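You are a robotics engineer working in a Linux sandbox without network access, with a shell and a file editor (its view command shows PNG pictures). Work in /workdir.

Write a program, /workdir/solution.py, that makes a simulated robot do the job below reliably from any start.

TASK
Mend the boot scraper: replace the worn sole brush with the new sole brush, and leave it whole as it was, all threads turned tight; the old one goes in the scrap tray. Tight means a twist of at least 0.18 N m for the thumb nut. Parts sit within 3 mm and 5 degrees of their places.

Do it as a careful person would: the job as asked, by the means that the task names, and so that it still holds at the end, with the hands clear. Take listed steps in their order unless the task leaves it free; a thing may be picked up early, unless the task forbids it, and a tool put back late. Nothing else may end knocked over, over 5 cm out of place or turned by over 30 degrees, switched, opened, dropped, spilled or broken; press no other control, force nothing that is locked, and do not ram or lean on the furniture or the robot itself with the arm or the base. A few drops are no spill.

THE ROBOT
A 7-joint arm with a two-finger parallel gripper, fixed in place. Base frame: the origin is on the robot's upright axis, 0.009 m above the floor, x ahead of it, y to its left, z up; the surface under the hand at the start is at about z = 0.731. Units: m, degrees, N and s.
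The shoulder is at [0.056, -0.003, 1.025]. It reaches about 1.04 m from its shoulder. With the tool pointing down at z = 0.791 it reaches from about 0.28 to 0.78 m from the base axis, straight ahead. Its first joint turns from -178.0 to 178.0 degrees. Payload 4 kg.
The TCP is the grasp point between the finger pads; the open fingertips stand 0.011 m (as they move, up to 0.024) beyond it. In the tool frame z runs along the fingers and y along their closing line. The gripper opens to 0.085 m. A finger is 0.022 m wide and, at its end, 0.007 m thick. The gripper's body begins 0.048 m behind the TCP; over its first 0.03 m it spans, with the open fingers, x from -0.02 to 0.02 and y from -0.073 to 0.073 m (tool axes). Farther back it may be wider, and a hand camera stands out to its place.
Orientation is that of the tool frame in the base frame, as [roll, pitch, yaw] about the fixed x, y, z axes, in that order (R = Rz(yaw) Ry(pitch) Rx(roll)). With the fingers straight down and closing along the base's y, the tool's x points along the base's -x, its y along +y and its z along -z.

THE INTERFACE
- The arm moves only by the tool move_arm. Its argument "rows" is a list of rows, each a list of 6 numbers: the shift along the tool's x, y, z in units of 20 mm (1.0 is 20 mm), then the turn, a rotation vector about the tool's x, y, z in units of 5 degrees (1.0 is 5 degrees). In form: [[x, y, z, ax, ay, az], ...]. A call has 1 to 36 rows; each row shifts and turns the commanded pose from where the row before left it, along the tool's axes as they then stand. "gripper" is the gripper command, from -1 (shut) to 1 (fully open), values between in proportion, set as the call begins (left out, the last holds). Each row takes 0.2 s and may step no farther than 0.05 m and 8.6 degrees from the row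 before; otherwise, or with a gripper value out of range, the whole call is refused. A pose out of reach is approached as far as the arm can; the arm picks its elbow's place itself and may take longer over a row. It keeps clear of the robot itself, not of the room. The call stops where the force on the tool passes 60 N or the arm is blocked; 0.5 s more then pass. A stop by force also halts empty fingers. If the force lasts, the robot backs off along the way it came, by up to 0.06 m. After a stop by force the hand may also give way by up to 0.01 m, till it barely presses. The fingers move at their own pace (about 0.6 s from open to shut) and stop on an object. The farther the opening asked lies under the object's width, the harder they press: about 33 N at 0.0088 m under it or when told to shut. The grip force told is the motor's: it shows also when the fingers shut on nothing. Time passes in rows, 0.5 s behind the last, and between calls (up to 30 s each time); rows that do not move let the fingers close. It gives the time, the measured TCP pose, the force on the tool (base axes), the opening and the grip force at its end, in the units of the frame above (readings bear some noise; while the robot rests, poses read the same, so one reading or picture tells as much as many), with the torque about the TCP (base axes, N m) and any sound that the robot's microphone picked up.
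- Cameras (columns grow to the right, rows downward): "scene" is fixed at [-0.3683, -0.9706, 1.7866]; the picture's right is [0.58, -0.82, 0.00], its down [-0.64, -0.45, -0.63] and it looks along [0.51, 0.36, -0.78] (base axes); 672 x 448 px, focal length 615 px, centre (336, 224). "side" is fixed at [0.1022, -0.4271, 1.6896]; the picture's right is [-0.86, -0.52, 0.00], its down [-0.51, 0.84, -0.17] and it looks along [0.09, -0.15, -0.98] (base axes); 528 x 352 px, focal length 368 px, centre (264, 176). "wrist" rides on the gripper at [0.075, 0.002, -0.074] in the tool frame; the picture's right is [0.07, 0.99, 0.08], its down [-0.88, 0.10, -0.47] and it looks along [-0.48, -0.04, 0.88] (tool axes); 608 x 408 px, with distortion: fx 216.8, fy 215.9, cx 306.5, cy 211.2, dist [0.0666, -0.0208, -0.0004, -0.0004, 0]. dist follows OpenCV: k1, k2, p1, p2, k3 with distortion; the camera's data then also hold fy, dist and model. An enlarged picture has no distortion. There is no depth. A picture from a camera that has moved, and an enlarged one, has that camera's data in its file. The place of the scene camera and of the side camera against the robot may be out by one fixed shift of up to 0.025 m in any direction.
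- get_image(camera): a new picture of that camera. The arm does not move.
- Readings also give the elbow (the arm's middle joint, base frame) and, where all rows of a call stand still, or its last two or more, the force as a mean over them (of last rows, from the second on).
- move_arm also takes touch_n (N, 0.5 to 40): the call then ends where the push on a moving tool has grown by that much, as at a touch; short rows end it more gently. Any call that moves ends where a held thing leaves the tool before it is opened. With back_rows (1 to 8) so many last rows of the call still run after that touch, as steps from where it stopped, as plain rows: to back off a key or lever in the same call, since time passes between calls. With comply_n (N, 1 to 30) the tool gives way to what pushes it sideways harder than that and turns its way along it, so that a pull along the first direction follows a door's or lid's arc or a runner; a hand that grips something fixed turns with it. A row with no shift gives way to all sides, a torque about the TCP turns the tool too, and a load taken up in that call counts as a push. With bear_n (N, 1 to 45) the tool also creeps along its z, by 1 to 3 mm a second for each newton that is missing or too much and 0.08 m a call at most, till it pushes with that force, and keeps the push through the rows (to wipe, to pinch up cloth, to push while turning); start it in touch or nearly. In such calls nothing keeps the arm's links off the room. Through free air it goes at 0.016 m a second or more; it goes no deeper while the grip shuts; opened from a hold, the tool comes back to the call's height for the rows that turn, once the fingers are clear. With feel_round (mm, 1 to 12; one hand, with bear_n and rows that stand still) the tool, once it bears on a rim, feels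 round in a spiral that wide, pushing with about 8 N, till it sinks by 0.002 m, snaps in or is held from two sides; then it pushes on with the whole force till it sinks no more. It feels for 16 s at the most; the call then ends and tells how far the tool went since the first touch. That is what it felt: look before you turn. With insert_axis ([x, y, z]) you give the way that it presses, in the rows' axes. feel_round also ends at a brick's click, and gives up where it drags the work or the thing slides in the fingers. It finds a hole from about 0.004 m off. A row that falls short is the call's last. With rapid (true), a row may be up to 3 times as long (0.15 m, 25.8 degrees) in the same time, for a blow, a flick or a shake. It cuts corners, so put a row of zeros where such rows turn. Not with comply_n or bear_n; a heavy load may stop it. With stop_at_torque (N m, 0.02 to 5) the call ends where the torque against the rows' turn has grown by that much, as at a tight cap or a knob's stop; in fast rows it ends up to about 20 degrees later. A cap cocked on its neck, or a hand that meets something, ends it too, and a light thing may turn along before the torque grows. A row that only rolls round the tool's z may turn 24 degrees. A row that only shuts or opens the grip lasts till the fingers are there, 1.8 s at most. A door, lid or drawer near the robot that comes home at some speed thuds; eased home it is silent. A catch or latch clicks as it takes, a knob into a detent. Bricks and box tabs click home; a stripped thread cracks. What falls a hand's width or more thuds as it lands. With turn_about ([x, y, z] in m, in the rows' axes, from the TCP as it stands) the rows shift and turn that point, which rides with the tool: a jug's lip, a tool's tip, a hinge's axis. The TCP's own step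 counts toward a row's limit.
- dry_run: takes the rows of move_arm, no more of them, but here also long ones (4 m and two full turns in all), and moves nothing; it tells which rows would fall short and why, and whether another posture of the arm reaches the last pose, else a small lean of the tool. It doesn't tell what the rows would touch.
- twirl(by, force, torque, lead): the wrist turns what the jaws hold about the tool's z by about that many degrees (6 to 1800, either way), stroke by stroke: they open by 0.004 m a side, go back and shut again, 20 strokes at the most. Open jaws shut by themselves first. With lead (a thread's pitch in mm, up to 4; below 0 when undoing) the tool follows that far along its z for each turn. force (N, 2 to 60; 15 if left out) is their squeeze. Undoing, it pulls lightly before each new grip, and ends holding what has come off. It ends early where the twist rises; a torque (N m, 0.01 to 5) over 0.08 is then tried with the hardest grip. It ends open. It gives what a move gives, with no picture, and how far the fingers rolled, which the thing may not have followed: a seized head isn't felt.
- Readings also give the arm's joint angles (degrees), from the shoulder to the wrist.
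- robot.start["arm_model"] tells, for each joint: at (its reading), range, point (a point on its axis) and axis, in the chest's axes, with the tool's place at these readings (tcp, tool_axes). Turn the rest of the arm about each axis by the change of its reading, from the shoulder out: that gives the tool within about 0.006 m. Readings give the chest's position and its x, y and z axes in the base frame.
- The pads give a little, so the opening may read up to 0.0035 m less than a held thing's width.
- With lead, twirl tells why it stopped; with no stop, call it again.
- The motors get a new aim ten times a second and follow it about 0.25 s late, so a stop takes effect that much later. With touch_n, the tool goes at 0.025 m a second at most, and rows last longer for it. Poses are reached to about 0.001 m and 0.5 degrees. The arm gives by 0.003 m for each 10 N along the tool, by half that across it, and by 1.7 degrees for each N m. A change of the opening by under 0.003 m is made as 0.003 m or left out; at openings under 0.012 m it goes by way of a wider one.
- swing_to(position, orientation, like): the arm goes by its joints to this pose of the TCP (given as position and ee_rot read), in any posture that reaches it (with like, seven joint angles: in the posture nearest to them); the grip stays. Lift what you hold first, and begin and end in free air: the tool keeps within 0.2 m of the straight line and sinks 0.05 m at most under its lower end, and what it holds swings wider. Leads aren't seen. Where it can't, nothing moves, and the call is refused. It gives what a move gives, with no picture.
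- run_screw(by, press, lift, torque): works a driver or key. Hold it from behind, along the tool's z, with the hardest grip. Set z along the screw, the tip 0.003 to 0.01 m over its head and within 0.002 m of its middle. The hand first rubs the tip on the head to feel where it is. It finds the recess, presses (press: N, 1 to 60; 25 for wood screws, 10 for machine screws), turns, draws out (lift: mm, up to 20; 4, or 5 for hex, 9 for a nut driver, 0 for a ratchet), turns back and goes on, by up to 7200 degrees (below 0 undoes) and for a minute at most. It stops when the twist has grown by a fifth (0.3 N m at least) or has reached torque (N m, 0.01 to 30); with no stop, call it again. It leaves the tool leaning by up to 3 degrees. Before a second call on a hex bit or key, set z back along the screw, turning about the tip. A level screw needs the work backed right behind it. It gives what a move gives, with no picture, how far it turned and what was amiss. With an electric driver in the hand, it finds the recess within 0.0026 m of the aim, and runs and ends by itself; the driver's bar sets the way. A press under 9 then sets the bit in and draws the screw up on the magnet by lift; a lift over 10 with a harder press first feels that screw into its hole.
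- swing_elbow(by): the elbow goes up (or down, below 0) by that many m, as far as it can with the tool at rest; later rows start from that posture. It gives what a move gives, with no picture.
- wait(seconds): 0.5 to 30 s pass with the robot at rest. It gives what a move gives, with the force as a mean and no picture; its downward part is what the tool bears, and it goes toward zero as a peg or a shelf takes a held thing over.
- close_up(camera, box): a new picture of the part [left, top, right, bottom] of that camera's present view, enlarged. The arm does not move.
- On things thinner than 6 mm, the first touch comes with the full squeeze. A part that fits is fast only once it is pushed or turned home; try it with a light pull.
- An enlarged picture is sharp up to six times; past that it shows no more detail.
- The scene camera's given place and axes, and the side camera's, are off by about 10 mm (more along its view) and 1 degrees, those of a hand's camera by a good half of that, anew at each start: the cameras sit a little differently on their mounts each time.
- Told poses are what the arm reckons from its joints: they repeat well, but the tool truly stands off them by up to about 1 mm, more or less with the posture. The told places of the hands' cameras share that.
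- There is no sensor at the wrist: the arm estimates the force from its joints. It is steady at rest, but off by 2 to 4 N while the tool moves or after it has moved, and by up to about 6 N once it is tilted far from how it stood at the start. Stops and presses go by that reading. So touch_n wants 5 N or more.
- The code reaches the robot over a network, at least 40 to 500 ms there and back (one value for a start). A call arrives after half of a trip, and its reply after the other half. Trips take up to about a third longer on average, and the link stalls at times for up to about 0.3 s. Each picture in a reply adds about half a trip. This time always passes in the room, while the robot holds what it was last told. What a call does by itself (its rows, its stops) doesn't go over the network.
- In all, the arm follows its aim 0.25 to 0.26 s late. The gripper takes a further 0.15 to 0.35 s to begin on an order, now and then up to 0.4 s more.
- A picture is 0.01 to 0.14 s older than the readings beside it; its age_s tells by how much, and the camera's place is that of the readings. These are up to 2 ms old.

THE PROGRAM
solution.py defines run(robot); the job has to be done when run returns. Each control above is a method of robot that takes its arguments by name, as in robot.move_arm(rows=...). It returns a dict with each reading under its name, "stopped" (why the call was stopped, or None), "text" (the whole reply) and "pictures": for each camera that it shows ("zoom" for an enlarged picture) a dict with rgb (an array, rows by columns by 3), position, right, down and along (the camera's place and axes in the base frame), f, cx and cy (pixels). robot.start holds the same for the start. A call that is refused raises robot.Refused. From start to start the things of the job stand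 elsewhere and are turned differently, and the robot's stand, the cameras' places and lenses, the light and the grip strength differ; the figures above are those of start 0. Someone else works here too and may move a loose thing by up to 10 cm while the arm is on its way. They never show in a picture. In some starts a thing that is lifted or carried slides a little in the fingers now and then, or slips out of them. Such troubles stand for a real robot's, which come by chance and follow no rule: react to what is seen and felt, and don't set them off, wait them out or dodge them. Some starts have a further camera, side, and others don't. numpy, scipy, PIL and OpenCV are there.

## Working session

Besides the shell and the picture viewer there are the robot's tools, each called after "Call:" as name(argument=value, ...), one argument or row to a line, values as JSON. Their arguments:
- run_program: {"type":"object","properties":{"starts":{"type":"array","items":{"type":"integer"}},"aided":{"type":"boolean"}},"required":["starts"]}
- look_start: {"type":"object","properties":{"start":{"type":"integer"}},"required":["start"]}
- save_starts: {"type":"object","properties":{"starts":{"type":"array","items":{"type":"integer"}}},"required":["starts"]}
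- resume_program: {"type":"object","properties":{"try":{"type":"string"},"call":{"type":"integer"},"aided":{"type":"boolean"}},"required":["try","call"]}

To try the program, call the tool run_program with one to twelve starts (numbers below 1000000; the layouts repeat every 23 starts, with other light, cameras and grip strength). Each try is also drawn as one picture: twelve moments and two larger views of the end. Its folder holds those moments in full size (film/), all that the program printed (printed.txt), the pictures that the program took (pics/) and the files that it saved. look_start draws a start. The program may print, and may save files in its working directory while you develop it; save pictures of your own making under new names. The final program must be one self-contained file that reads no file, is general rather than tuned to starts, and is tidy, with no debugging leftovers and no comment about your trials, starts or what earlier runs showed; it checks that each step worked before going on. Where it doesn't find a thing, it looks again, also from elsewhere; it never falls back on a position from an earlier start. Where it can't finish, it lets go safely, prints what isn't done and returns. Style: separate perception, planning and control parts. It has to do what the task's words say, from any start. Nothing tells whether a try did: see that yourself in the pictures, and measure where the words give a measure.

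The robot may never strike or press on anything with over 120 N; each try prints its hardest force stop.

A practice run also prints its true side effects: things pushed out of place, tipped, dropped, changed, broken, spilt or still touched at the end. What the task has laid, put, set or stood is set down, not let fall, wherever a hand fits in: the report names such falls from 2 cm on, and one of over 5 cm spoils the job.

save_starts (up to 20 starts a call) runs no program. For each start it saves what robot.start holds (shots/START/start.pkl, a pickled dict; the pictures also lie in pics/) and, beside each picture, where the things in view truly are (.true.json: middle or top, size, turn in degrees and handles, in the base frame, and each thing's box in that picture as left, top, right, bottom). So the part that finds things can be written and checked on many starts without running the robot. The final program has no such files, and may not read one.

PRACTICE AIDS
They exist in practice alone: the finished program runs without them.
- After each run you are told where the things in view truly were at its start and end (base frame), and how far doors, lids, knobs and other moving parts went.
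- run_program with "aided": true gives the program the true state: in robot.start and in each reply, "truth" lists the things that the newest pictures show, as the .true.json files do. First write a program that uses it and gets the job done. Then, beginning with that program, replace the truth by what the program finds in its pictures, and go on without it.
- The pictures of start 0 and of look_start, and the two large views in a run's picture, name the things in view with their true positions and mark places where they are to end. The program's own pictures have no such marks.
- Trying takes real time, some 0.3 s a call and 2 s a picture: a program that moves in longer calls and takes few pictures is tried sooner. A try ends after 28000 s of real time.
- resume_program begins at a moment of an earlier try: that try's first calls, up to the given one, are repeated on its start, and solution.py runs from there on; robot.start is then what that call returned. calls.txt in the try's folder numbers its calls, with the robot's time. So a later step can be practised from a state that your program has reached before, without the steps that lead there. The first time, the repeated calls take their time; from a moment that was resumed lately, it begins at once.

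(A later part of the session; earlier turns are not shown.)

```bash
cd /workdir && cat src/c_plan.py src/d_arm.py
```

```text
# ---------------------------------------------------------------------------
# Planning
# ---------------------------------------------------------------------------

NUT_OPENING = 0.046
NUT_GRIP_ABOVE = 0.009
NUT_LOOK_ABOVE = 0.036
BRUSH_PLAY = 0.016
RUN_IN = 0.06
NEAREST_WRIST = 0.28
BLOCKED = 1.0
TIPPING_ROLLS = {0: [0], 1: [45], -1: [-45], 2: [128, -128], -2: [128, -128]}


def tool_axes(yaw, lean_degrees=0.0):
    """Fingers down with the camera toward yaw; a lean points the fingers that way too."""
    return turn(yaw * UP) @ np.diag([1.0, -1.0, -1.0]) @ turn([0, np.radians(lean_degrees), 0])


def quarter_rolls(brush):
    """0 for a brush with its bristles up, 1 or -1 on its side, 2 or -2 on its bristles."""
    return round(brush.roll / (np.pi / 2))


@dataclass(frozen=True)
class Hold:
    """Where the fingertips may take a brush, measured from the middle of its wood."""
    width: float
    lowest: float
    backs: tuple
    rolls: tuple = (0,)
    dislike: float = 0.0


BRUSH_HOLDS = [
    [Hold(2 * BRUSH_HALF[1], -0.0057, (0.062, 0.03, 0.074, 0.086, 0.098)),
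     Hold(2 * BRISTLE_HALF[1], 0.017, (0.0, 0.025, 0.045), (0, -10, 10, -20, 20), 0.03)],
    [Hold(WOOD_THICK, 0.002, (0.08, 0.09, 0.1))],
    [Hold(2 * BRUSH_HALF[1], -0.01, (0.03, 0.062, 0.08, 0.098))],
]


@dataclass(frozen=True)
class Transfer:
    """A way to move a brush: its two poses, the tool's pose in its frame and the width held."""
    start: Pose
    goal: Pose
    grip: Pose
    width: float
    cost: float


class Planner:
    """Chooses tool poses that the arm reaches."""

    def __init__(self, start):
        model = start["arm_model"]
        chest = Pose(np.array(start["chest position"], float), np.array(start["chest axes"], float).T)
        joints = chest.at(model["point"])
        tool = read_pose(start)
        self.shoulder = np.array([*joints[0][:2], joints[1][2]])
        self.wrist = tool.local(joints[5])
        self.stretch = np.linalg.norm(joints[3] - joints[1]) + np.linalg.norm(joints[5] - joints[3])
        self.camera = tool.inverse * View(start["pictures"]["wrist"]).told

    def bearing(self, point):
        x, y = (point - self.shoulder)[:2]
        return float(np.arctan2(y, x))

    def outward(self, pose):
        """The same place of a thing with two like ends, with its x away from the robot."""
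        if np.cos(pose.yaw - self.bearing(pose.p)) >= 0:
            return pose
        return pose * END_FOR_END

    def spare(self, tool):
        """How much farther the arm could stretch at this tool pose."""
        return float(self.stretch - np.linalg.norm(tool.at(self.wrist) - self.shoulder))

    def within_reach(self, tool, spare=0.02):
        """The pose moved toward the robot, or away from it, as far as reach demands."""
        arm = tool.at(self.wrist) - self.shoulder
        limits = np.sqrt(np.maximum(np.square([NEAREST_WRIST + spare, self.stretch - spare]) - arm[2] ** 2, 0.01))
        level = arm * (1 - UP)
        return tool.shifted(unit(level) * np.clip(np.linalg.norm(level), *limits) - level)

    def gaze(self, point, axes, distance, lowest):
        """A tool pose from which the hand camera sees a point clear of the fingers."""
        sight = self.camera.at(distance * unit(np.array([0.0, -0.17, 1.0])))
        tool = Pose(point - axes @ sight, axes)
        return self.within_reach(tool.at_height(max(tool.p[2], lowest)))

    def overview(self, point, swing_degrees=0.0):
        axes = tool_axes(self.bearing(point) + np.radians(swing_degrees), 20)
        return self.gaze(point, axes, 0.42, point[2] + 0.3)

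    def calibration_poses(self, plate):
        """Views of the scraper with the hand turned and leant in different ways."""
        middle, lowest = plate.at([0, 0, BRUSH_HEIGHT]), plate.p[2] + WALL_HEIGHT + 0.055
        ahead = self.bearing(middle)
        ahead += np.clip(wrap(plate.yaw - ahead), -0.5, 0.5)
        views = [(0, 35, 0.28), (-85, 25, 0.23), (-100, 0, 0.22), (0, 0, 0.27), (100, 0, 0.22), (85, 25, 0.23)]
        return [self.gaze(middle, tool_axes(ahead + np.radians(swing), lean), distance, lowest)
                for swing, lean, distance in views]

    def lookouts(self, point):
        """Poses high above a point on the table that see it from different sides."""
        yaw = self.bearing(point)
        above = self.gaze(point, tool_axes(yaw, 20), 0.36, point[2] + HIGH_TRAVEL)
        return [self.within_reach(Pose(above.p + turn(yaw * UP) @ [ahead, aside, 0], tool_axes(yaw, lean)), 0.06)
                for ahead, aside, lean in ((0.04, 0, 20), (-0.02, 0.17, 20), (-0.15, 0, 30), (-0.02, -0.17, 20))]

    def trouble(self, tool, hand, blocks):
        """Zero for a pose in easy reach and well clear of the blocks; over BLOCKED if it cannot be taken."""
        spare, points = self.spare(tool), tool.at(hand)
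        gaps = np.array([block.gap(points) for block in blocks])
        margins = np.array([spare - 0.003, self.stretch - spare - NEAREST_WRIST, *gaps])
        return float(np.maximum(0.009 - margins, 0).sum() + 10 * np.maximum(0.0025 - margins, 0).sum()
                     + BLOCKED * (margins.min() < 0.001))

    def loose_nut_grip(self, bench, tops):
        """The best upright pose for holding a nut that stands at one of these places."""
        hand, blocks = hand_points(NUT_OPENING), bench.walls() + bench.brush_blocks(bench.seat)
        tools = [Pose(top + NUT_GRIP_ABOVE * UP, tool_axes(self.bearing(top) + swing))
                 for top, swing in product(tops, np.radians(np.arange(-155, 156, 5)))]
        return min(tools, key=lambda tool: self.trouble(tool, hand, blocks)
                   + 0.01 * abs(bench.plate.local(tool.at(self.camera.p))[1]))

    def nut_grip(self, bench, end):
        if bench.nut_is_on_stud(end):
            return Pose(bench.nut_top(end) + NUT_GRIP_ABOVE * UP, tool_axes(bench.plate.yaw))
        return self.loose_nut_grip(bench, [bench.nut_top(end)])

    def parking_grip(self, bench, end):
        """The tool pose that stands a nut on a free corner of the plate."""
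        corners = [[end * 0.1, side * 0.075, PLATE_THICK + NUT_HEIGHT] for side in (1, -1)]
        return self.loose_nut_grip(bench, bench.plate.at(bench.scale * np.array(corners)))

    def stud_lookout(self, bench, end):
        """A pose from which a stud shows past the held nut, with the wrist wound back for screwing."""
        axes = tool_axes(self.bearing(bench.on_stud(end, 0)) + np.radians(150))
        above = Pose(bench.on_stud(end, STUD_TOP + NUT_HEIGHT) + 0.034 * UP - 0.012 * axes[:, 0], axes)
        return self.within_reach(above, 0.003)

    def brush_grips(self, scale, quarters, askew):
        """Ways to hold a brush toward its near end: (tool in the brush's frame, width, awkwardness).

        The hand does not fit between the side brushes, so it may lean in from that end.
        """
        middle = Pose.level(0, 0, scale * WOOD_THICK / 2, 0).rolled(-quarters * np.pi / 2)
        for hold in BRUSH_HOLDS[abs(quarters)]:
            width = scale * hold.width
            for lean, back, roll in product(range(0, 61, 5), hold.backs, hold.rolls if askew else [0]):
                tip = Pose.level(-back, 0, hold.lowest + FINGER_HALF_WIDTH * np.sin(np.radians(lean)), 0)
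                tool = tip.rolled(np.radians(roll)) * Pose(np.zeros(3), tool_axes(0, lean))
                yield (middle * tool.backed(fingertip_depth(width)), width,
                       hold.dislike + 2e-4 * abs(lean - 26) + 0.1 * abs(back - hold.backs[0]) + 0.005 * abs(roll))

    def landings(self, bench, place, quarters):
        """Poses in which to let a brush go: flat on a place, or so that it tips toward upright there."""
        for roll in np.radians(TIPPING_ROLLS[quarters]):
            points = bench.brush_points(IDENTITY.rolled(roll))
            _, y, z = points[np.argmin(points[:, 2])]
            yield place * Pose.level(0, -y - 0.022 * np.sign(roll) if roll else 0, -z, 0).rolled(roll)

    def transfer(self, bench, brush, places, askew=False):
        """The best way to take a brush to one of these level places; the first is liked best."""
        blocks, best = bench.obstacles(), Transfer(brush, brush, IDENTITY, 0.0, np.inf)
        for start in (self.outward(brush), self.outward(brush) * END_FOR_END):
            quarters = quarter_rolls(start)
            goals = [(goal, 0.2 * np.linalg.norm(place.p - places[0].p) + 0.01 * abs(wrap(goal.yaw - start.yaw))
                      + BLOCKED * (min(block.gap(bench.brush_points(goal)) for block in blocks) < -0.002))
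                     for place in places for goal in self.landings(bench, place, quarters)]
            for grip, width, awkwardness in self.brush_grips(bench.scale, quarters, askew):
                hand = gripping_room(width, BRUSH_PLAY, RUN_IN)
                taking = awkwardness + self.trouble(start * grip, hand, blocks)
                for goal, detour in goals:
                    if taking + detour < best.cost:
                        cost = taking + detour + self.trouble(goal * grip, hand, blocks)
                        best = min(best, Transfer(start, goal, grip, width, cost), key=lambda way: way.cost)
        return best

    def spare_places(self, bench):
        """Free places at which the new brush is easy to take: where it lay, or a little nearer."""
        brush, blocks = bench.new_brush, bench.obstacles()
        backs = np.linspace(0, max(bench.plate.local(brush.p)[0], 0) + 0.03, 4)
        inward = unit((self.shoulder - brush.p) * (1 - UP))
        aside = bench.plate.R[:, 1] * np.sign(bench.plate.local(brush.p)[1])
        places = [brush.shifted(shift - back * brush.R[:, 0])
                  for back, shift in product(backs, (0.0, 0.02 * inward, 0.045 * inward, 0.015 * aside))]
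        grip = Pose(np.array([-0.1, 0, 0.027]), tool_axes(0, 40))
        hand = hand_points(2 * bench.scale * BRUSH_HALF[1] + BRUSH_PLAY)
        return [place for place in places if self.trouble(place * grip, hand, blocks) < 0.03] or places

    def carry_height(self, bench, start, goal):
        """The height at which a brush clears everything between two poses."""
        swept = np.vstack(np.linspace(bench.brush_points(start), bench.brush_points(goal), 25))
        swept[:, 2] = bench.table_z
        tops = [block.pose.p[2] + block.height for block in bench.obstacles() if block.gap(swept) < 0.014]
        return max(*tops, bench.table_z + TRAY_HEIGHT) + 0.014

    def scraper_shift(self, bench):
        """The slide over the table that brings the far stud within reach of an upright hand."""
        over_stud = Pose(bench.on_stud(FAR, TIGHT_NUT_TOP) + 0.06 * UP, tool_axes(0))
        if self.spare(over_stud) > 0.004:
            return np.zeros(3)
        rim = bench.block(bench.plate, PLATE_HALF, PLATE_THICK).points
        others = [bench.block(bench.tray, TRAY_HALF, TRAY_HEIGHT), *bench.brush_blocks(bench.new_brush)]

        def cost(shift):
            swept = np.vstack([rim + share * shift for share in (0.25, 0.5, 0.75, 1)])
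            crowding = max(0.008 - min(block.gap(swept) for block in others), 0)
            lacking = max(0.015 - self.spare(over_stud.shifted(shift)), 0)
            return np.linalg.norm(shift) + abs(shift @ bench.plate.R[:, 1]) + 5 * crowding + 10 * lacking

        return min((turn((bench.plate.yaw + swing) * UP) @ [-length, 0, 0] for swing, length
                    in product(np.radians(np.arange(-30, 31, 10)), np.arange(0.01, 0.2, 0.004))), key=cost)


# ---------------------------------------------------------------------------
# Control
# ---------------------------------------------------------------------------

STILL = [0.0] * 6
ROW_UNITS = np.array([0.02] * 3 + [np.radians(5)] * 3)


class Failed(Exception):
    """A step did not work out."""


def read_pose(reply):
    return Pose(np.array(reply["position"], float),
                Rotation.from_euler("xyz", reply["ee_rot"], degrees=True).as_matrix())


def grip_command(opening):
    return float(np.clip(2 * opening / FULL_OPENING - 1, -1, 1))


class Arm:
    """Moves the robot and takes its pictures.

    aim estimates the pose that the motors were last told, since rows count from there.
    """

    def __init__(self, robot, planner):
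        self.robot, self.planner = robot, planner
        self.reading = robot.start
        self.aim = self.pose
        self.mount = IDENTITY

    @property
    def pose(self):
        return read_pose(self.reading)

    @property
    def opening(self):
        return float(self.reading["grip_width"])

    @property
    def holding(self):
        return self.reading["grasp_force"] > 5 and self.opening > 0.008

    def wrist_turn(self, target):
        """The turn about the upright toward a target that keeps the last joint in its range."""
        here, bearing = self.aim, self.planner.bearing
        if abs(wrap(target.yaw - here.yaw)) < 0.2:
            return wrap(target.yaw - here.yaw)
        last_joint = np.radians(self.reading["joint angles"][-1])
        wound = last_joint + wrap(here.yaw - bearing(here.p) - last_joint)
        return wrap(target.yaw - bearing(target.p)) - wound + wrap(bearing(target.p) - bearing(here.p))

    def path(self, target, step):
        here, swing = self.aim, self.wrist_turn(target)
        lean = turn_vector(here.R.T @ turn(-swing * UP) @ target.R)
        degrees = np.degrees(np.hypot(swing, np.linalg.norm(lean)))
        count = int(max(np.linalg.norm(target.p - here.p) / step, degrees / 7)) + 1
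        paces = np.ones(count) if count < 3 else np.array([0.5, *np.ones(count - 1), 0.5, 0.0])
        return [self.planner.within_reach(Pose(here.p + share * (target.p - here.p),
                                           turn(share * swing * UP) @ here.R @ turn(share * lean)), 0.003)
                for share in np.cumsum(paces) / paces.sum()]

    def send(self, rows, **options):
        """Run rows; gives why they were stopped, or None."""
        held = self.holding
        self.reading = self.robot.move_arm(rows=rows, **options)
        self.aim = self.pose
        if held and not self.holding:
            raise Failed("the thing slipped out of the fingers")
        return self.reading["stopped"]

    def move(self, target, step=0.035, **options):
        """Go straight to a pose; gives why the move was stopped, or None."""
        if self.planner.spare(target) < 0:
            raise Failed("a pose is out of reach")
        path = [self.aim, *self.path(target, step)]
        rows = [(a.twist_to(b) / ROW_UNITS).tolist() for a, b in zip(path, path[1:])]
        for first in range(0, len(rows), 36):
            if self.send(rows[first:first + 36], **options):
                return self.reading["stopped"]
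        lag = path[-1].twist_to(self.pose)
        self.aim = path[-1].nudged(0.35 * lag)
        return None

    def go(self, target, **options):
        """A move that should meet nothing."""
        stopped = self.move(target, **options)
        if stopped or np.linalg.norm(self.pose.p - target.p) > 0.01:
            raise Failed("the arm was stopped on its way" if stopped else "the arm did not get to its pose")

    def creep(self, target, short=0.001):
        """Feel the way to a pose; a touch no more than so far short of it does no harm."""
        stopped = self.move(target, step=0.005, touch_n=8)
        if np.linalg.norm(self.pose.p - target.p) > (short if stopped else 0.01):
            raise Failed("something is in the fingers' way")

    def rise(self, z, **options):
        if self.aim.p[2] < z - 0.002:
            self.go(self.planner.within_reach(self.aim.at_height(z), 0.004), **options)

    def travel(self, target, height, **options):
        """Go up to a height, across, and straight down to a pose."""
        self.rise(height)
        self.go(self.planner.within_reach(target.at_height(max(height, target.p[2])), 0.004), **options)
        if target.p[2] < height:
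            self.go(target, step=0.02)

    def unwind(self, target):
        """If the elbow stands out sideways, swing to a high pose with the elbow above the arm."""
        if abs(self.reading["joint angles"][2]) > 45:
            self.rise(target.p[2])
            bearing = self.planner.bearing(target.p)
            posture = np.degrees([bearing, 0.35, 0, 1.5, 0, 1.3, wrap(target.yaw - bearing)])
            angles = Rotation.from_matrix(target.R).as_euler("xyz", degrees=True)
            self.reading = self.robot.swing_to(position=target.p.tolist(), orientation=angles.tolist(),
                                               like=posture.tolist())
            self.aim = self.pose

    def touch_down(self, target, margin=0.004):
        """Lower the tool till it touches near a pose; gives how far above the pose that was."""
        stopped = None
        if self.aim.p[2] > target.p[2] + 2 * margin:
            stopped = self.move(target.shifted(margin * UP), step=0.004, touch_n=7)
        stopped = stopped or self.move(target.shifted(-2 * margin * UP), step=0.001, touch_n=6)
        if not stopped:
            raise Failed("no touch was felt")
        return float(self.pose.p[2] - target.p[2])

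    def set_opening(self, opening):
        self.reading = self.robot.move_arm(rows=[STILL], gripper=grip_command(opening))

    def settle(self):
        self.reading = self.robot.move_arm(rows=[STILL])

    def release(self, opening, distance):
        """Open the fingers and draw them back along their length."""
        self.set_opening(opening)
        self.go(self.planner.within_reach(self.aim.backed(distance), 0.004), step=0.01)

    def grip(self, width, tolerance):
        self.set_opening(0.0)
        self.settle()
        if abs(self.opening - width) > tolerance:
            raise Failed(f"the fingers shut to {self.opening * 1000:.0f} mm, not {width * 1000:.0f} mm")

    def press_and_turn(self, degrees, force):
        """Bear on what is under the tool while turning about its axis."""
        rows = [STILL] * 3 + [[0, 0, 0, 0, 0, 2]] * (degrees // 10)
        self.send(rows, bear_n=force, **({"stop_at_torque": 0.4} if degrees else {}))

    def twirl(self, degrees, torque):
        """Run a nut along its thread; gives why that ended, or "" if it may go on."""
        lead = 1000 * THREAD_PITCH * (USUAL_SCALE if degrees > 0 else -0.8)
        self.reading = self.robot.twirl(by=degrees, lead=lead, force=20, torque=torque)
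        self.aim = self.pose
        return self.reading["stopped"] or ""

    def look(self):
        view = View(self.robot.get_image(camera="wrist")["pictures"]["wrist"], self.mount)
        for part in finger_parts(self.opening):
            view.hide(self.pose.at(part))
        return view

    @property
    def lens(self):
        """The hand camera where it is now, without a new picture."""
        view = View(self.robot.start["pictures"]["wrist"], self.mount)
        view.told = self.pose * self.planner.camera
        return view

    def zoom(self, point, radius):
        """An enlarged hand picture round a point, or None if the point is out of view."""
        lens = self.lens
        if not lens.shows(point, 6):
            return None
        rim = lens.project(arc(point, radius, 12).points)
        low, high = rim.min(0), rim.max(0)
        half = lens.size * np.clip(((high - low) / lens.size).max(), 1 / 6, 0.9) / 2
        middle = np.clip((low + high) / 2, half, lens.size - half)
        box = [int(round(edge)) for edge in (*(middle - half), *(middle + half))]
        return View(self.robot.close_up(camera="wrist", box=box)["pictures"]["zoom"], self.mount)
```

```bash
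cd /workdir && cat src/e_job.py
```

```text
# ---------------------------------------------------------------------------
# The job: looking about
# ---------------------------------------------------------------------------

GOOD_MATCH = 0.43


class Scout:
    """Takes the hand camera to the things and keeps the bench up to date."""

    def __init__(self, arm, planner, bench):
        self.arm, self.planner, self.bench = arm, planner, bench
        self.tint = self.colours = None

    def fly(self, target, **options):
        self.arm.travel(target, self.bench.travel_z, **options)

    def look_down(self, point, yaw):
        """A picture from straight above a point on the table, less what a stray brush covers."""
        self.fly(self.planner.gaze(point, tool_axes(yaw, 20), 0.28, self.bench.travel_z))
        return self.look_past(self.bench.stray)

    def look_past(self, brush=None, blocks=()):
        """A picture less what a brush and other blocks cover."""
        view = self.arm.look()
        for block in [*blocks, *(self.bench.brush_blocks(brush) if brush else [])]:
            view.hide(block.points)
        return view

    # The whole bench

    def plate_from_afar(self):
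        """The scraper's rough pose from the fixed camera that shows it best."""
        found = []
        for camera in sorted(set(self.arm.robot.start["pictures"]) - {"wrist"}):
            view = View(self.arm.robot.get_image(camera=camera)["pictures"][camera])
            middle = view.onto_level(view.pose.at(UP), USUAL_TABLE_Z)
            found.append(find_by_colour(view, neutral_tint(view), plate_pattern, USUAL_SCALE, middle, 0.6))
            if found[-1][1] > GOOD_MATCH:
                break
        return max(found, key=lambda entry: entry[1])[0]

    def search(self, name, pattern, guess):
        """Look for a thing from high above, from one side after another."""
        for swing, aside in ((0, 0.0), (30, 0.2), (-30, -0.2)):
            across = turn(self.planner.bearing(guess) * UP)[:, 1]
            self.fly(self.planner.overview(guess + aside * across, swing))
            view = self.look_past(self.bench.stray)
            tint = neutral_tint(view) if self.tint is None else self.tint
            pose, score = find_by_colour(view, tint, pattern, self.bench.scale, guess, 0.45)
            dbg('search', name, pose, score)
            if score > GOOD_MATCH:
                self.tint = tint
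                return self.planner.outward(pose)
        raise Failed(f"the {name} was not found")

    def survey(self):
        bench = self.bench
        bench.plate = self.plate_from_afar()
        self.arm.unwind(self.planner.overview(bench.plate.p + 0.1 * UP))
        bench.plate = self.search("boot scraper", plate_pattern, bench.plate.p)
        tray = self.search("scrap tray", tray_pattern, bench.plate.p)
        new_brush = self.search("new brush", new_brush_pattern, bench.plate.p)
        self.measure_scraper()
        bench.tray, bench.new_brush = tray.at_height(bench.table_z), new_brush.at_height(bench.table_z)

    def measure_scraper(self):
        """Measure the scraper, its nuts and the hand camera's seat from views all round."""
        arm, bench = self.arm, self.bench
        sightings, views = [], []
        for pose in self.planner.calibration_poses(bench.plate):
            self.fly(pose)
            views.append(arm.look())
            for end in (NEAR, FAR):
                guess = bench.on_stud(end, TIGHT_NUT_TOP)
                view = arm.zoom(guess, 0.042)
                top = view and find_nut_face(view, guess, bench.scale, 0.028, 0.02)
                if top is not None:
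                    sightings.append((view, end, top))
        if min(sum(end == e for _, end, _ in sightings) for e in (NEAR, FAR)) < 3:
            raise Failed("the thumb nuts were not both seen")
        mount, tops, misses = calibrate_mount(sightings)
        dbg('calib', mount, tops[NEAR], tops[FAR], misses)
        if np.percentile(misses, 85) > 0.0012:
            raise Failed("the views of the thumb nuts do not agree")
        for view in views:
            view.mount = arm.mount = mount
        (x, y, _), middle = tops[FAR] - tops[NEAR], (tops[FAR] + tops[NEAR]) / 2
        scale = np.hypot(x, y) / (2 * STUD_X)
        table_z = min(top[2] for top in tops.values()) - scale * TIGHT_NUT_TOP
        fitted = fit_plate(views, Pose.level(*middle[:2], table_z, np.arctan2(y, x)), scale, 0.005, 0.02)
        if fitted is None:
            raise Failed("the scraper's edges were not seen")
        bench.plate, bench.scale = fitted
        dbg('plate', bench.plate, bench.scale, 'nuts', middle, scale, table_z, np.degrees(np.arctan2(y, x)))
        for end, top in tops.items():
            bench.note_nut(end, top)

    # The scraper and the tray

    def check_plate(self):
        """Place the scraper anew from above it."""
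        bench = self.bench
        for _ in range(4):
            last = bench.plate
            view = self.look_down(last.p, self.planner.bearing(last.p))
            rough = last
            if not plate_is_at(view, self.tint, last, bench.scale):
                rough, score = find_by_colour(view, self.tint, plate_pattern, bench.scale, last.p, 0.15)
                rough = rough if score > GOOD_MATCH else self.search("boot scraper", plate_pattern, last.p)
                rough = rough if np.cos(rough.yaw - last.yaw) > 0 else rough * END_FOR_END
            fitted = fit_plate([view], rough, bench.scale)
            dbg('update_plate', rough, 0.0, fitted and fitted[0])
            bench.plate = fitted[0] if fitted else rough
            if fitted and np.linalg.norm(bench.plate.p - last.p) < 0.02:
                return
        raise Failed("the scraper's edges were not seen")

    def check_by_colour(self, name, pattern, pose):
        """Look at the tray or the new brush from above it; gives its rough pose."""
        for _ in range(4):
            view = self.look_down(pose.p + 0.03 * UP, pose.yaw)
            found, score = find_by_colour(view, self.tint, pattern, self.bench.scale, pose.p, 0.15)
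            dbg('by colour', name, found, score)
            if score > GOOD_MATCH and np.linalg.norm(found.p - pose.p) < 0.03:
                return self.planner.outward(found)
            pose = self.planner.outward(found) if score > GOOD_MATCH else self.search(name, pattern, pose.p)
        raise Failed(f"the {name} does not stay in one place")

    def check_tray(self):
        self.bench.tray = self.check_by_colour("scrap tray", tray_pattern, self.bench.tray)

    # The brushes

    def learn_colours(self, brush):
        """Note the look of the brush that is to be handled next; the hand is above it."""
        self.colours = brush_colours(self.look_past(blocks=self.bench.walls()), brush, self.bench.scale)

    def confirm_brush(self, view, brush):
        if not brush_is_at(brush, self.bench.scale, [view], self.colours):
            raise Failed("the brush is not where it should be")

    def bore(self, brush, end, span):
        """Where one of the new brush's bores is."""
        guess = self.bench.bore(brush, end)
        view = self.arm.zoom(guess, span + 0.012)
        bore = view and find_bore(view, guess, self.bench.scale, span)
        dbg('bore', guess, bore)
        if bore is None:
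            raise Failed("a bore of the new brush was not seen")
        return bore

    def check_new_brush(self):
        bench = self.bench
        bench.new_brush = self.check_by_colour("new brush", new_brush_pattern, bench.new_brush)
        near, far = (self.bore(bench.new_brush, end, 0.02) for end in (NEAR, FAR))
        x, y, _ = far - near
        if abs(np.hypot(x, y) - 2 * bench.scale * STUD_X) > 0.004:
            raise Failed("the new brush's bores do not match the studs")
        bench.new_brush = Pose.level(*(near + far)[:2] / 2, bench.table_z, np.arctan2(y, x))
        dbg('new brush', bench.new_brush, np.linalg.norm(far - near) / (2 * STUD_X))
        self.learn_colours(bench.new_brush)

    def find_stray(self):
        """Find the stray brush, whichever way up it lies; gives its pose."""
        bench = self.bench
        for centre in (bench.stray.at_height(bench.table_z).p, bench.plate.p):
            views = []
            for pose in self.planner.lookouts(centre):
                self.fly(pose, gripper=1.0)
                views.append(self.look_past(blocks=bench.walls()))
            brush = find_stray_brush(views, self.colours, bench.scale, centre)
            dbg('stray', centre, brush, bench.plate, bench.tray, bench.new_brush, *bench.nut_tops.values())
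            if brush_is_at(brush, bench.scale, views, self.colours):
                bench.stray = self.planner.outward(bench.settled(brush))
                return bench.stray
        raise Failed("the brush was not found")

    # The thumb nuts

    def nut_top(self, guess, span):
        """The top of an upright nut near a guess, as seen from where the hand is; or None."""
        view = self.arm.zoom(guess, span + 0.018)
        top = view and find_nut_face(view, guess, self.bench.scale, span, 0.005)
        dbg('nut top', guess, top)
        return top if top is None or abs(top[2] - guess[2]) > 0.0025 else view.onto_level(top, guess[2])

    def search_nut(self, end):
        """Look round the place where a nut was left, from one side after another."""
        bench = self.bench
        last = bench.nut_top(end)
        for pose in self.planner.lookouts(last):
            self.fly(pose)
            view = self.arm.zoom(last, 0.13) or self.arm.look()
            view.hide(arc(bench.nut_top(-end), 2 * NUT_RADIUS).points)
            top = find_nut_face(view, last, bench.scale, 0.12, 0.02)
            dbg('search nut', last, top)
            if top is not None:
                return view.onto_level(top, bench.ground(top) + bench.scale * NUT_HEIGHT)
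        raise Failed("the thumb nut was not found")

    def check_nut(self, end):
        """Place a nut anew from where the hand is; gives its top."""
        top = self.nut_top(self.bench.nut_top(end), 0.012)
        self.bench.note_nut(end, self.search_nut(end) if top is None else top)
        if top is None:
            raise Failed("the thumb nut was not where it had been left")
        return top

    def held_nut(self):
        """The top of the gripped nut in the tool's frame, or None."""
        tool = self.arm.pose
        top = self.nut_top(tool.at([0, 0, NUT_GRIP_ABOVE]), 0.005)
        return None if top is None else tool.local(top)

    def stud_tip(self, end):
        guess = self.bench.on_stud(end, STUD_TOP)
        view = self.arm.zoom(guess, 0.014)
        return view and find_stud_tip(view, guess, self.bench.scale)


# ---------------------------------------------------------------------------
# The job: its steps
# ---------------------------------------------------------------------------

UNDOING_TORQUE = 1.0
TIGHTENING_TORQUES = (0.3, 0.24)
TRIES = 8


class Job:
    def __init__(self, robot):
        self.planner = Planner(robot.start)
        self.arm = Arm(robot, self.planner)
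        self.bench = Bench()
        self.scout = Scout(self.arm, self.planner, self.bench)
        self.troubles = (Failed, robot.Refused)
        self.drawn = np.zeros(3)
        self.sighting = self.grip = None

    def steps(self):
        return [("find the things", self.scout.survey),
                ("take off the near thumb nut", partial(self.remove_nut, NEAR)),
                ("take off the far thumb nut", partial(self.remove_nut, FAR)),
                ("lay the worn brush in the scrap tray", self.scrap_worn_brush),
                ("seat the new brush on the studs", self.seat_new_brush),
                ("screw the far thumb nut tight", partial(self.refit_nut, FAR)),
                ("screw the near thumb nut tight", partial(self.refit_nut, NEAR)),
                ("leave the scraper where it stood", self.put_scraper_back)]

    def attempt(self, name, step):
        """Try a step until it works; tells whether it did."""
        for _ in range(TRIES):
            try:
                step()
                return True
            except self.troubles as trouble:
                print(f"Could not {name}: {trouble}.")
                self.let_go()
        return False

    def let_go(self):
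        """Set down whatever is in the fingers, and draw the hand back."""
        arm = self.arm
        arm.settle()
        with suppress(*self.troubles):
            if arm.holding:
                arm.move(self.planner.within_reach(arm.aim.at_height(self.bench.table_z), 0.001),
                         step=0.003, touch_n=6)
        with suppress(*self.troubles):
            arm.release(arm.opening + 0.012 * arm.holding, 0.04)
            arm.rise(self.bench.travel_z)

    # The scraper

    def slide_scraper(self, shift):
        """Slide the scraper over the table, holding it by its sole brush and easing its weight."""
        arm, bench = self.arm, self.bench
        self.scout.learn_colours(bench.seat)
        self.grip_brush(self.planner.transfer(bench, bench.seat, [bench.seat.shifted(shift)]))
        stood, eased = bench.plate, arm.aim.shifted(0.003 * UP)
        arm.move(eased)
        arm.move(eased.shifted(shift), step=0.005, touch_n=30)
        arm.release(arm.opening + BRUSH_PLAY, RUN_IN)
        bench.plate = stood.shifted(shift)
        self.scout.check_plate()
        self.drawn = self.drawn + bench.plate.p - stood.p

    def draw_scraper_in(self):
        """See where the scraper stands, and bring it nearer if the far stud is out of reach."""
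        self.scout.check_plate()
        for _ in range(3):
            shift = self.planner.scraper_shift(self.bench)
            if not shift.any():
                return
            self.slide_scraper(shift)
        raise Failed("the far stud stays out of reach")

    def put_scraper_back(self):
        """Undo the drawing in; the aim lies a little beyond, since the arm gives under the push."""
        self.scout.check_plate()
        if self.drawn.any():
            self.slide_scraper(-self.drawn - 0.006 * unit(self.drawn))
        if np.linalg.norm(self.drawn) > 0.02:
            raise Failed("the scraper did not slide back")

    # The thumb nuts

    def take_nut(self, end):
        arm, scout = self.arm, self.scout
        self.draw_scraper_in()
        tool = self.planner.nut_grip(self.bench, end)
        scout.fly(tool.shifted(NUT_LOOK_ABOVE * UP), gripper=grip_command(NUT_OPENING))
        top = scout.check_nut(end)
        arm.go(Pose(top + 0.03 * UP, tool.R), step=0.01)
        arm.creep(Pose(top + NUT_GRIP_ABOVE * UP, tool.R))
        if np.linalg.norm(scout.check_nut(end) - top) > 0.003:
            raise Failed("the thumb nut is not between the fingers")
        arm.grip(2 * self.bench.scale * NUT_RADIUS, 0.004)

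    def park_nut(self, end):
        """Stand the nut in hand on a corner of the plate."""
        arm, bench = self.arm, self.bench
        goal = self.planner.parking_grip(bench, end)
        over_stud = bench.on_stud(end, STUD_TOP + NUT_HEIGHT)[2] + NUT_GRIP_ABOVE
        arm.rise(max(over_stud + 0.006, arm.aim.p[2] + 0.004), step=0.003, touch_n=8)
        arm.go(Pose(arm.aim.p, goal.R))
        arm.go(self.planner.within_reach(goal.at_height(arm.aim.p[2]), 0.004), step=0.015)
        bench.note_nut(end, goal.p - NUT_GRIP_ABOVE * UP)
        arm.touch_down(goal)
        arm.release(NUT_OPENING, 0.04)
        self.scout.check_nut(end)

    def remove_nut(self, end):
        arm = self.arm
        self.take_nut(end)
        if self.bench.nut_is_on_stud(end):
            if not any(arm.twirl(-720, UNDOING_TORQUE) and arm.holding for _ in range(8)):
                raise Failed("the thumb nut did not come off")
        self.park_nut(end)

    def start_nut(self, end):
        """Set the held nut on its stud and turn it; tells whether the thread then holds it."""
        arm, bench, scout = self.arm, self.bench, self.scout
        as_taken = scout.held_nut()
        lookout = self.planner.stud_lookout(bench, end)
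        arm.rise(lookout.p[2], step=0.01)
        arm.go(Pose(lookout.p, arm.aim.R), step=0.015)
        arm.go(lookout)
        tip, in_hand = scout.stud_tip(end), scout.held_nut()
        dbg('stud tip', bench.on_stud(end, STUD_TOP), tip, 'in hand', as_taken, in_hand)
        if any(point is None for point in (tip, as_taken, in_hand)) or np.linalg.norm(in_hand - as_taken) > 0.0012:
            return False
        goal = Pose(tip + bench.scale * NUT_HEIGHT * UP - lookout.R @ in_hand, lookout.R)
        arm.go(goal.shifted(0.006 * UP), step=0.006)
        arm.move(goal.shifted(-0.007 * UP), step=0.001, touch_n=6)
        dbg('on stud', arm.pose.p - goal.p)
        arm.press_and_turn(0, 5)
        arm.press_and_turn(300, 5)
        started = arm.pose
        arm.move(started.shifted(0.006 * UP), step=0.0005, touch_n=9)
        dbg('pulled', arm.pose.p[2] - started.p[2], 'from', started.p[2] - goal.p[2])
        return arm.pose.p[2] < started.p[2] + 0.002

    def refit_nut(self, end):
        arm, bench = self.arm, self.bench
        if bench.nut_is_on_stud(end):
            self.remove_nut(end)
        self.take_nut(end)
        if not self.start_nut(end):
            self.park_nut(end)
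            raise Failed("the thread did not take the thumb nut")
        home = bench.on_stud(end, TIGHT_NUT_TOP)
        bench.note_nut(end, home)
        arm.press_and_turn(0, 2)
        run_down = any(arm.twirl(1800, TIGHTENING_TORQUES[0]) for _ in range(3))
        tight = run_down and any("torque asked" in arm.twirl(90, torque) for torque in TIGHTENING_TORQUES)
        arm.release(NUT_OPENING, 0.04)
        if self.scout.check_nut(end)[2] > home[2] + 0.003 or not tight:
            raise Failed("the thumb nut is not down tight")

    # The brushes

    def grip_brush(self, way):
        """Bring the fingers round a brush, see that it is still there, and shut them."""
        arm, tool = self.arm, way.start * way.grip
        dbg('way', way.start, way.goal, way.grip, way.width, way.cost)
        self.scout.fly(self.planner.within_reach(tool.backed(RUN_IN), 0.002),
                       gripper=grip_command(way.width + BRUSH_PLAY))
        arm.creep(tool, short=0.006)
        view = arm.look()
        self.scout.confirm_brush(view, way.start)
        arm.grip(way.width, 0.009)
        self.sighting = (view, way.start) if quarter_rolls(way.start) == 0 else None
        self.grip = way.grip

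    def held_brush(self):
        """The pose of the brush in hand; where its bristles show, a slide is allowed for."""
        view, tool = self.arm.look(), self.arm.pose
        brush = self.sighting and follow_bristles(*self.sighting, view, self.bench.scale)
        dbg('held brush', brush, brush and brush.inverse * tool * self.grip.inverse)
        if brush:
            self.grip = brush.inverse * tool
        else:
            self.scout.confirm_brush(view, tool * self.grip.inverse)
        return tool * self.grip.inverse

    def move_brush(self, brush, **options):
        try:
            self.arm.go(self.planner.within_reach(brush * self.grip, 0.004), **options)
        finally:
            self.bench.stray = self.arm.pose * self.grip.inverse

    def carry(self, goal):
        """Take the held brush over whatever is in its way, to above a pose; gives where it is then."""
        bench, brush = self.bench, self.arm.pose * self.grip.inverse
        height = self.planner.carry_height(bench, brush, goal)
        for _ in range(3):
            lifted = bench.resting(brush, height)
            if lifted.p[2] < brush.p[2] + 0.004:
                break
            self.move_brush(lifted, step=0.005, touch_n=12)
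            brush = self.held_brush()
        self.move_brush(bench.resting(goal, height), step=0.02)
        return self.held_brush()

    def set_down(self, goal):
        arm = self.arm
        self.carry(goal)
        arm.touch_down(goal * self.grip)
        self.bench.stray = self.held_brush()
        arm.release(arm.opening + 0.012, RUN_IN)

    def lay_brush(self, brush, places):
        """Lay a brush on the handiest of some places, tipping it over till its bristles are up."""
        for _ in range(5):
            way = self.planner.transfer(self.bench, brush, places, askew=True)
            self.grip_brush(way)
            self.set_down(way.goal)
            if quarter_rolls(brush) == 0:
                return
            brush = self.scout.find_stray()
        raise Failed("the brush does not come to lie upright")

    def scrap_worn_brush(self):
        bench, scout = self.bench, self.scout
        scout.check_plate()
        if bench.stray:
            scout.find_stray()
        else:
            scout.learn_colours(bench.seat)
        scout.check_tray()
        self.lay_brush(bench.stray or bench.seat, [bench.tray_floor])
        scout.check_tray()
        scout.confirm_brush(self.arm.look(), bench.stray)
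        if not bench.is_in_tray(bench.stray):
            raise Failed("the worn brush does not lie flat in the tray")
        bench.stray = None

    def ready_new_brush(self):
        """See that the new brush lies where it can be taken to the studs; gives the way."""
        bench, scout = self.bench, self.scout
        for _ in range(4):
            scout.check_plate()
            if bench.stray:
                scout.find_stray()
            else:
                scout.check_new_brush()
                way = self.planner.transfer(bench, bench.new_brush, [bench.seat])
                if way.cost < BLOCKED:
                    return way
            self.lay_brush(bench.stray or bench.new_brush, self.planner.spare_places(bench))
            bench.new_brush, bench.stray = bench.stray.at_height(bench.table_z), None
        raise Failed("the new brush lies so that it cannot be taken")

    def lower_onto_studs(self):
        """Bring the held brush down over the studs; tells whether it is seated."""
        bench, scout = self.bench, self.scout
        view = scout.look_past(self.carry(bench.seat), bench.walls())
        if not plate_is_at(view, scout.tint, bench.plate, bench.scale):
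            return False
        on_tips = bench.seat.at_height(bench.on_stud(NEAR, STUD_TOP)[2])
        for above in (0.015, 0.004):
            self.move_brush(on_tips.shifted(above * UP), step=0.005, touch_n=10)
            self.held_brush()
        self.move_brush(on_tips.shifted(0.002 * UP))
        self.arm.touch_down(bench.seat * self.grip)
        return bench.is_seated(self.held_brush())

    def seat_new_brush(self):
        arm, bench = self.arm, self.bench
        way = self.ready_new_brush()
        self.grip_brush(way)
        brush = self.held_brush()
        if arm.lens.shows(bench.bore(brush, NEAR), 12):
            self.scout.bore(brush, NEAR, 0.003)
        if not any(self.lower_onto_studs() for _ in range(3)):
            self.set_down(way.start)
            raise Failed("the new brush did not go onto the studs")
        arm.set_opening(arm.opening + BRUSH_PLAY)
        if not bench.is_seated(self.held_brush()):
            raise Failed("the new brush does not stay seated")
        arm.release(arm.opening, RUN_IN)
        bench.stray = None


def run(robot):
    job = Job(robot)
    steps = job.steps()
    for number, (name, step) in enumerate(steps):
        if not job.attempt(name, step):
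            print("Not done: " + "; ".join(name for name, _ in steps[number:]) + ".")
            return
    print("The boot scraper is mended.")
```

```bash
cd /workdir && cat src/z_dev.py; ls runs | tail -30; grep -n '@@' runs/023_start1176/trace.txt | head -40
```

```text
# ---- development wrapper ----
import pickle as _pk, time as _time, traceback as _tb, sys as _sys
_run = run
class _Proxy:
    def __init__(s, robot):
        s._r = robot; s.start = robot.start; s.Refused = robot.Refused; s._log = [('start', {}, robot.start, '')]; s._t0=_time.time(); s._seen=[]; s._f=open('trace.txt','w')
    def __getattr__(s, name):
        f = getattr(s._r, name)
        def g(**kw):
            where = '/'.join(fr.name for fr in _tb.extract_stack()[:-1] if fr.filename.endswith('solution.py') and fr.name not in ('run','move','go','<listcomp>','attempt','carry_out','view','stp','_snap_attempt','<genexpr>','<lambda>'))
            r = (_HOOK(s._r, name, kw, where) if '_HOOK' in globals() else None) or f(**kw); s._log.append((name, kw, r, where))
            k = {a: (len(b) if a == 'rows' else round(b,3) if isinstance(b,float) else b) for a, b in kw.items()}
            t = '%d w%.0f %s %s %s' % (len(s._log) - 1, _time.time()-s._t0, where, name, k)
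            if 'position' in r: t += ' t%s %s %s F%s M%s w%s g%s j%s %s' % (r['time_s'], r['position'], r['ee_rot'], r.get('mean force',r['ft_force']), r['moment'], r['grip_width'], r['grasp_force'], [round(x) for x in r['joint angles']], (r['stopped'] or '')[:70])
            ex=[l for l in r['text'].split('\n') if l.split(':')[0] not in ('time_s','position','ee_rot','ft_force','moment','grip_width','grasp_force','joint angles','elbow','chest position','chest axes','mean force','taken') and not l.startswith(('joints allow','stopped')) and 'times; it has' not in l]
            if ex: t+=' EXTRA '+str(ex)
            s._f.write(t + '\n')
            tr = r.get('truth') or []
            if isinstance(tr, dict): tr = tr['things']
            for x in (tr if r.get('pictures') else []):
                if x['name'] in ('thumb nut','boot scraper','worn sole brush','new sole brush','scrap tray') and ('centre' in x) != (x['name']=='scrap tray'):
                    d = '%s %s y%s t%s %s' % (x['name'], x.get('centre', x.get('top')), x['yaw'], x.get('tilt'), x.get('foot_top_z'))
                    if d not in s._seen[-8:]: s._seen.append(d); s._f.write('   TRUE ' + d + '\n')
            s._f.flush()
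            return r
        return g
class _Tee:
    def __init__(s,f): s.f=f; s.o=_sys.stdout
    def write(s,t): s.f.write(t); s.o.write(t)
    def flush(s): s.o.flush()
def _fmt(x):
    return 'P%s r%s' % (np.round(x.p,4).tolist(), np.round(Rotation.from_matrix(x.R).as_euler('xyz',degrees=True),2).tolist()) if isinstance(x,Pose) else x
def dbg(*a):
    a=[_fmt(x) for x in a]
    _P._f.write('## '+' '.join(str(np.round(x,4).tolist()) if isinstance(x,(np.ndarray,float)) else str(x) for x in a)+'\n')
def _flat(x): return ('Pose',x.p,x.R) if isinstance(x,Pose) else dict(x) if isinstance(x,dict) else x
def _unflat(x): return Pose(*x[1:]) if isinstance(x,tuple) else x
_SNAPS=[]; _attempt=Job.attempt; _init=Job.__init__; _steps=Job.steps
def _snap_attempt(s,name,step):
    def stp():
        _SNAPS.append(dict(call=len(_P._log)-1,name=name,bench={k:_flat(v) for k,v in vars(s.bench).items()},tint=s.scout.tint,colours=s.scout.colours,mount=_flat(s.arm.mount),drawn=s.drawn,planner={k:_flat(v) for k,v in vars(s.planner).items()},pos=s.arm.reading['position']))
        _P._f.write('@@ %s\n'%name); step()
    return _attempt(s,name,stp)
Job.attempt=_snap_attempt
if 'STATES' in globals():
    import zlib as _z
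    def _resume(s,robot):
        r=robot.move_arm(rows=[STILL]); r=dict(r,pictures=robot.get_image(camera='wrist')['pictures']); robot.start=r
        S=min(_pk.loads(_z.decompress(bytes.fromhex(STATES))),key=lambda S:np.linalg.norm(np.subtract(S['pos'],r['position'])))
        s.planner=Planner.__new__(Planner); vars(s.planner).update({k:_unflat(v) for k,v in S['planner'].items()})
        s.arm=Arm(robot,s.planner); s.bench=Bench(); vars(s.bench).update({k:_unflat(v) for k,v in S['bench'].items()})
        s.scout=Scout(s.arm,s.planner,s.bench); s.troubles=(Failed,robot.Refused); s.drawn=S['drawn']; s.sighting=s.grip=None
        s.arm.mount=_unflat(S['mount']); s.scout.tint=S['tint']; s.scout.colours=S['colours'] and {k:v.astype(float) for k,v in S['colours'].items()}; s._from=S['name']
    Job.__init__=_resume
    Job.steps=lambda s:(lambda L:L[([n for n,_ in L]+[s._from]).index(s._from)%len(L):])(_steps(s))
def run(robot):
    global _P
    _P = _Proxy(robot); _sys.stdout=_Tee(_P._f)
    try:
        _run(_P)
    except SystemExit:
        print('dev exit')
    finally:
        _sys.stdout=_sys.stdout.o
        for n, kw, r, w in _P._log:
            for p in (r.get('pictures') or {}).values():
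                p['rgb'] = cv2.imencode('.png', np.asarray(p['rgb']))[1]
        _pk.dump(_P._log, open('log.pkl', 'wb')); _pk.dump(_SNAPS, open('snaps.pkl', 'wb')); print('wall %.0f s, %d calls' % (_time.time()-_P._t0, len(_P._log)))
021_start3
021_start4
021_start5
021_start6
021_start8
021_start9
022_start1150
022_start1151
022_start1152
022_start1153
022_start1154
022_start1155
022_start1156
022_start1157
022_start1158
022_start1159
022_start1160
022_start1161
023_start1162
023_start1163
023_start1164
023_start1165
023_start1166
023_start1167
023_start1168
023_start1169
023_start1170
023_start1171
023_start1172
023_start1176
1:@@ find the things
38:@@ take off the near thumb nut
65:@@ take off the far thumb nut
92:@@ lay the worn brush in the scrap tray
127:@@ seat the new brush on the studs
175:@@ screw the far thumb nut tight
222:@@ screw the far thumb nut tight
231:@@ screw the far thumb nut tight
240:@@ screw the far thumb nut tight
249:@@ screw the far thumb nut tight
258:@@ screw the far thumb nut tight
267:@@ screw the far thumb nut tight
276:@@ screw the far thumb nut tight
```

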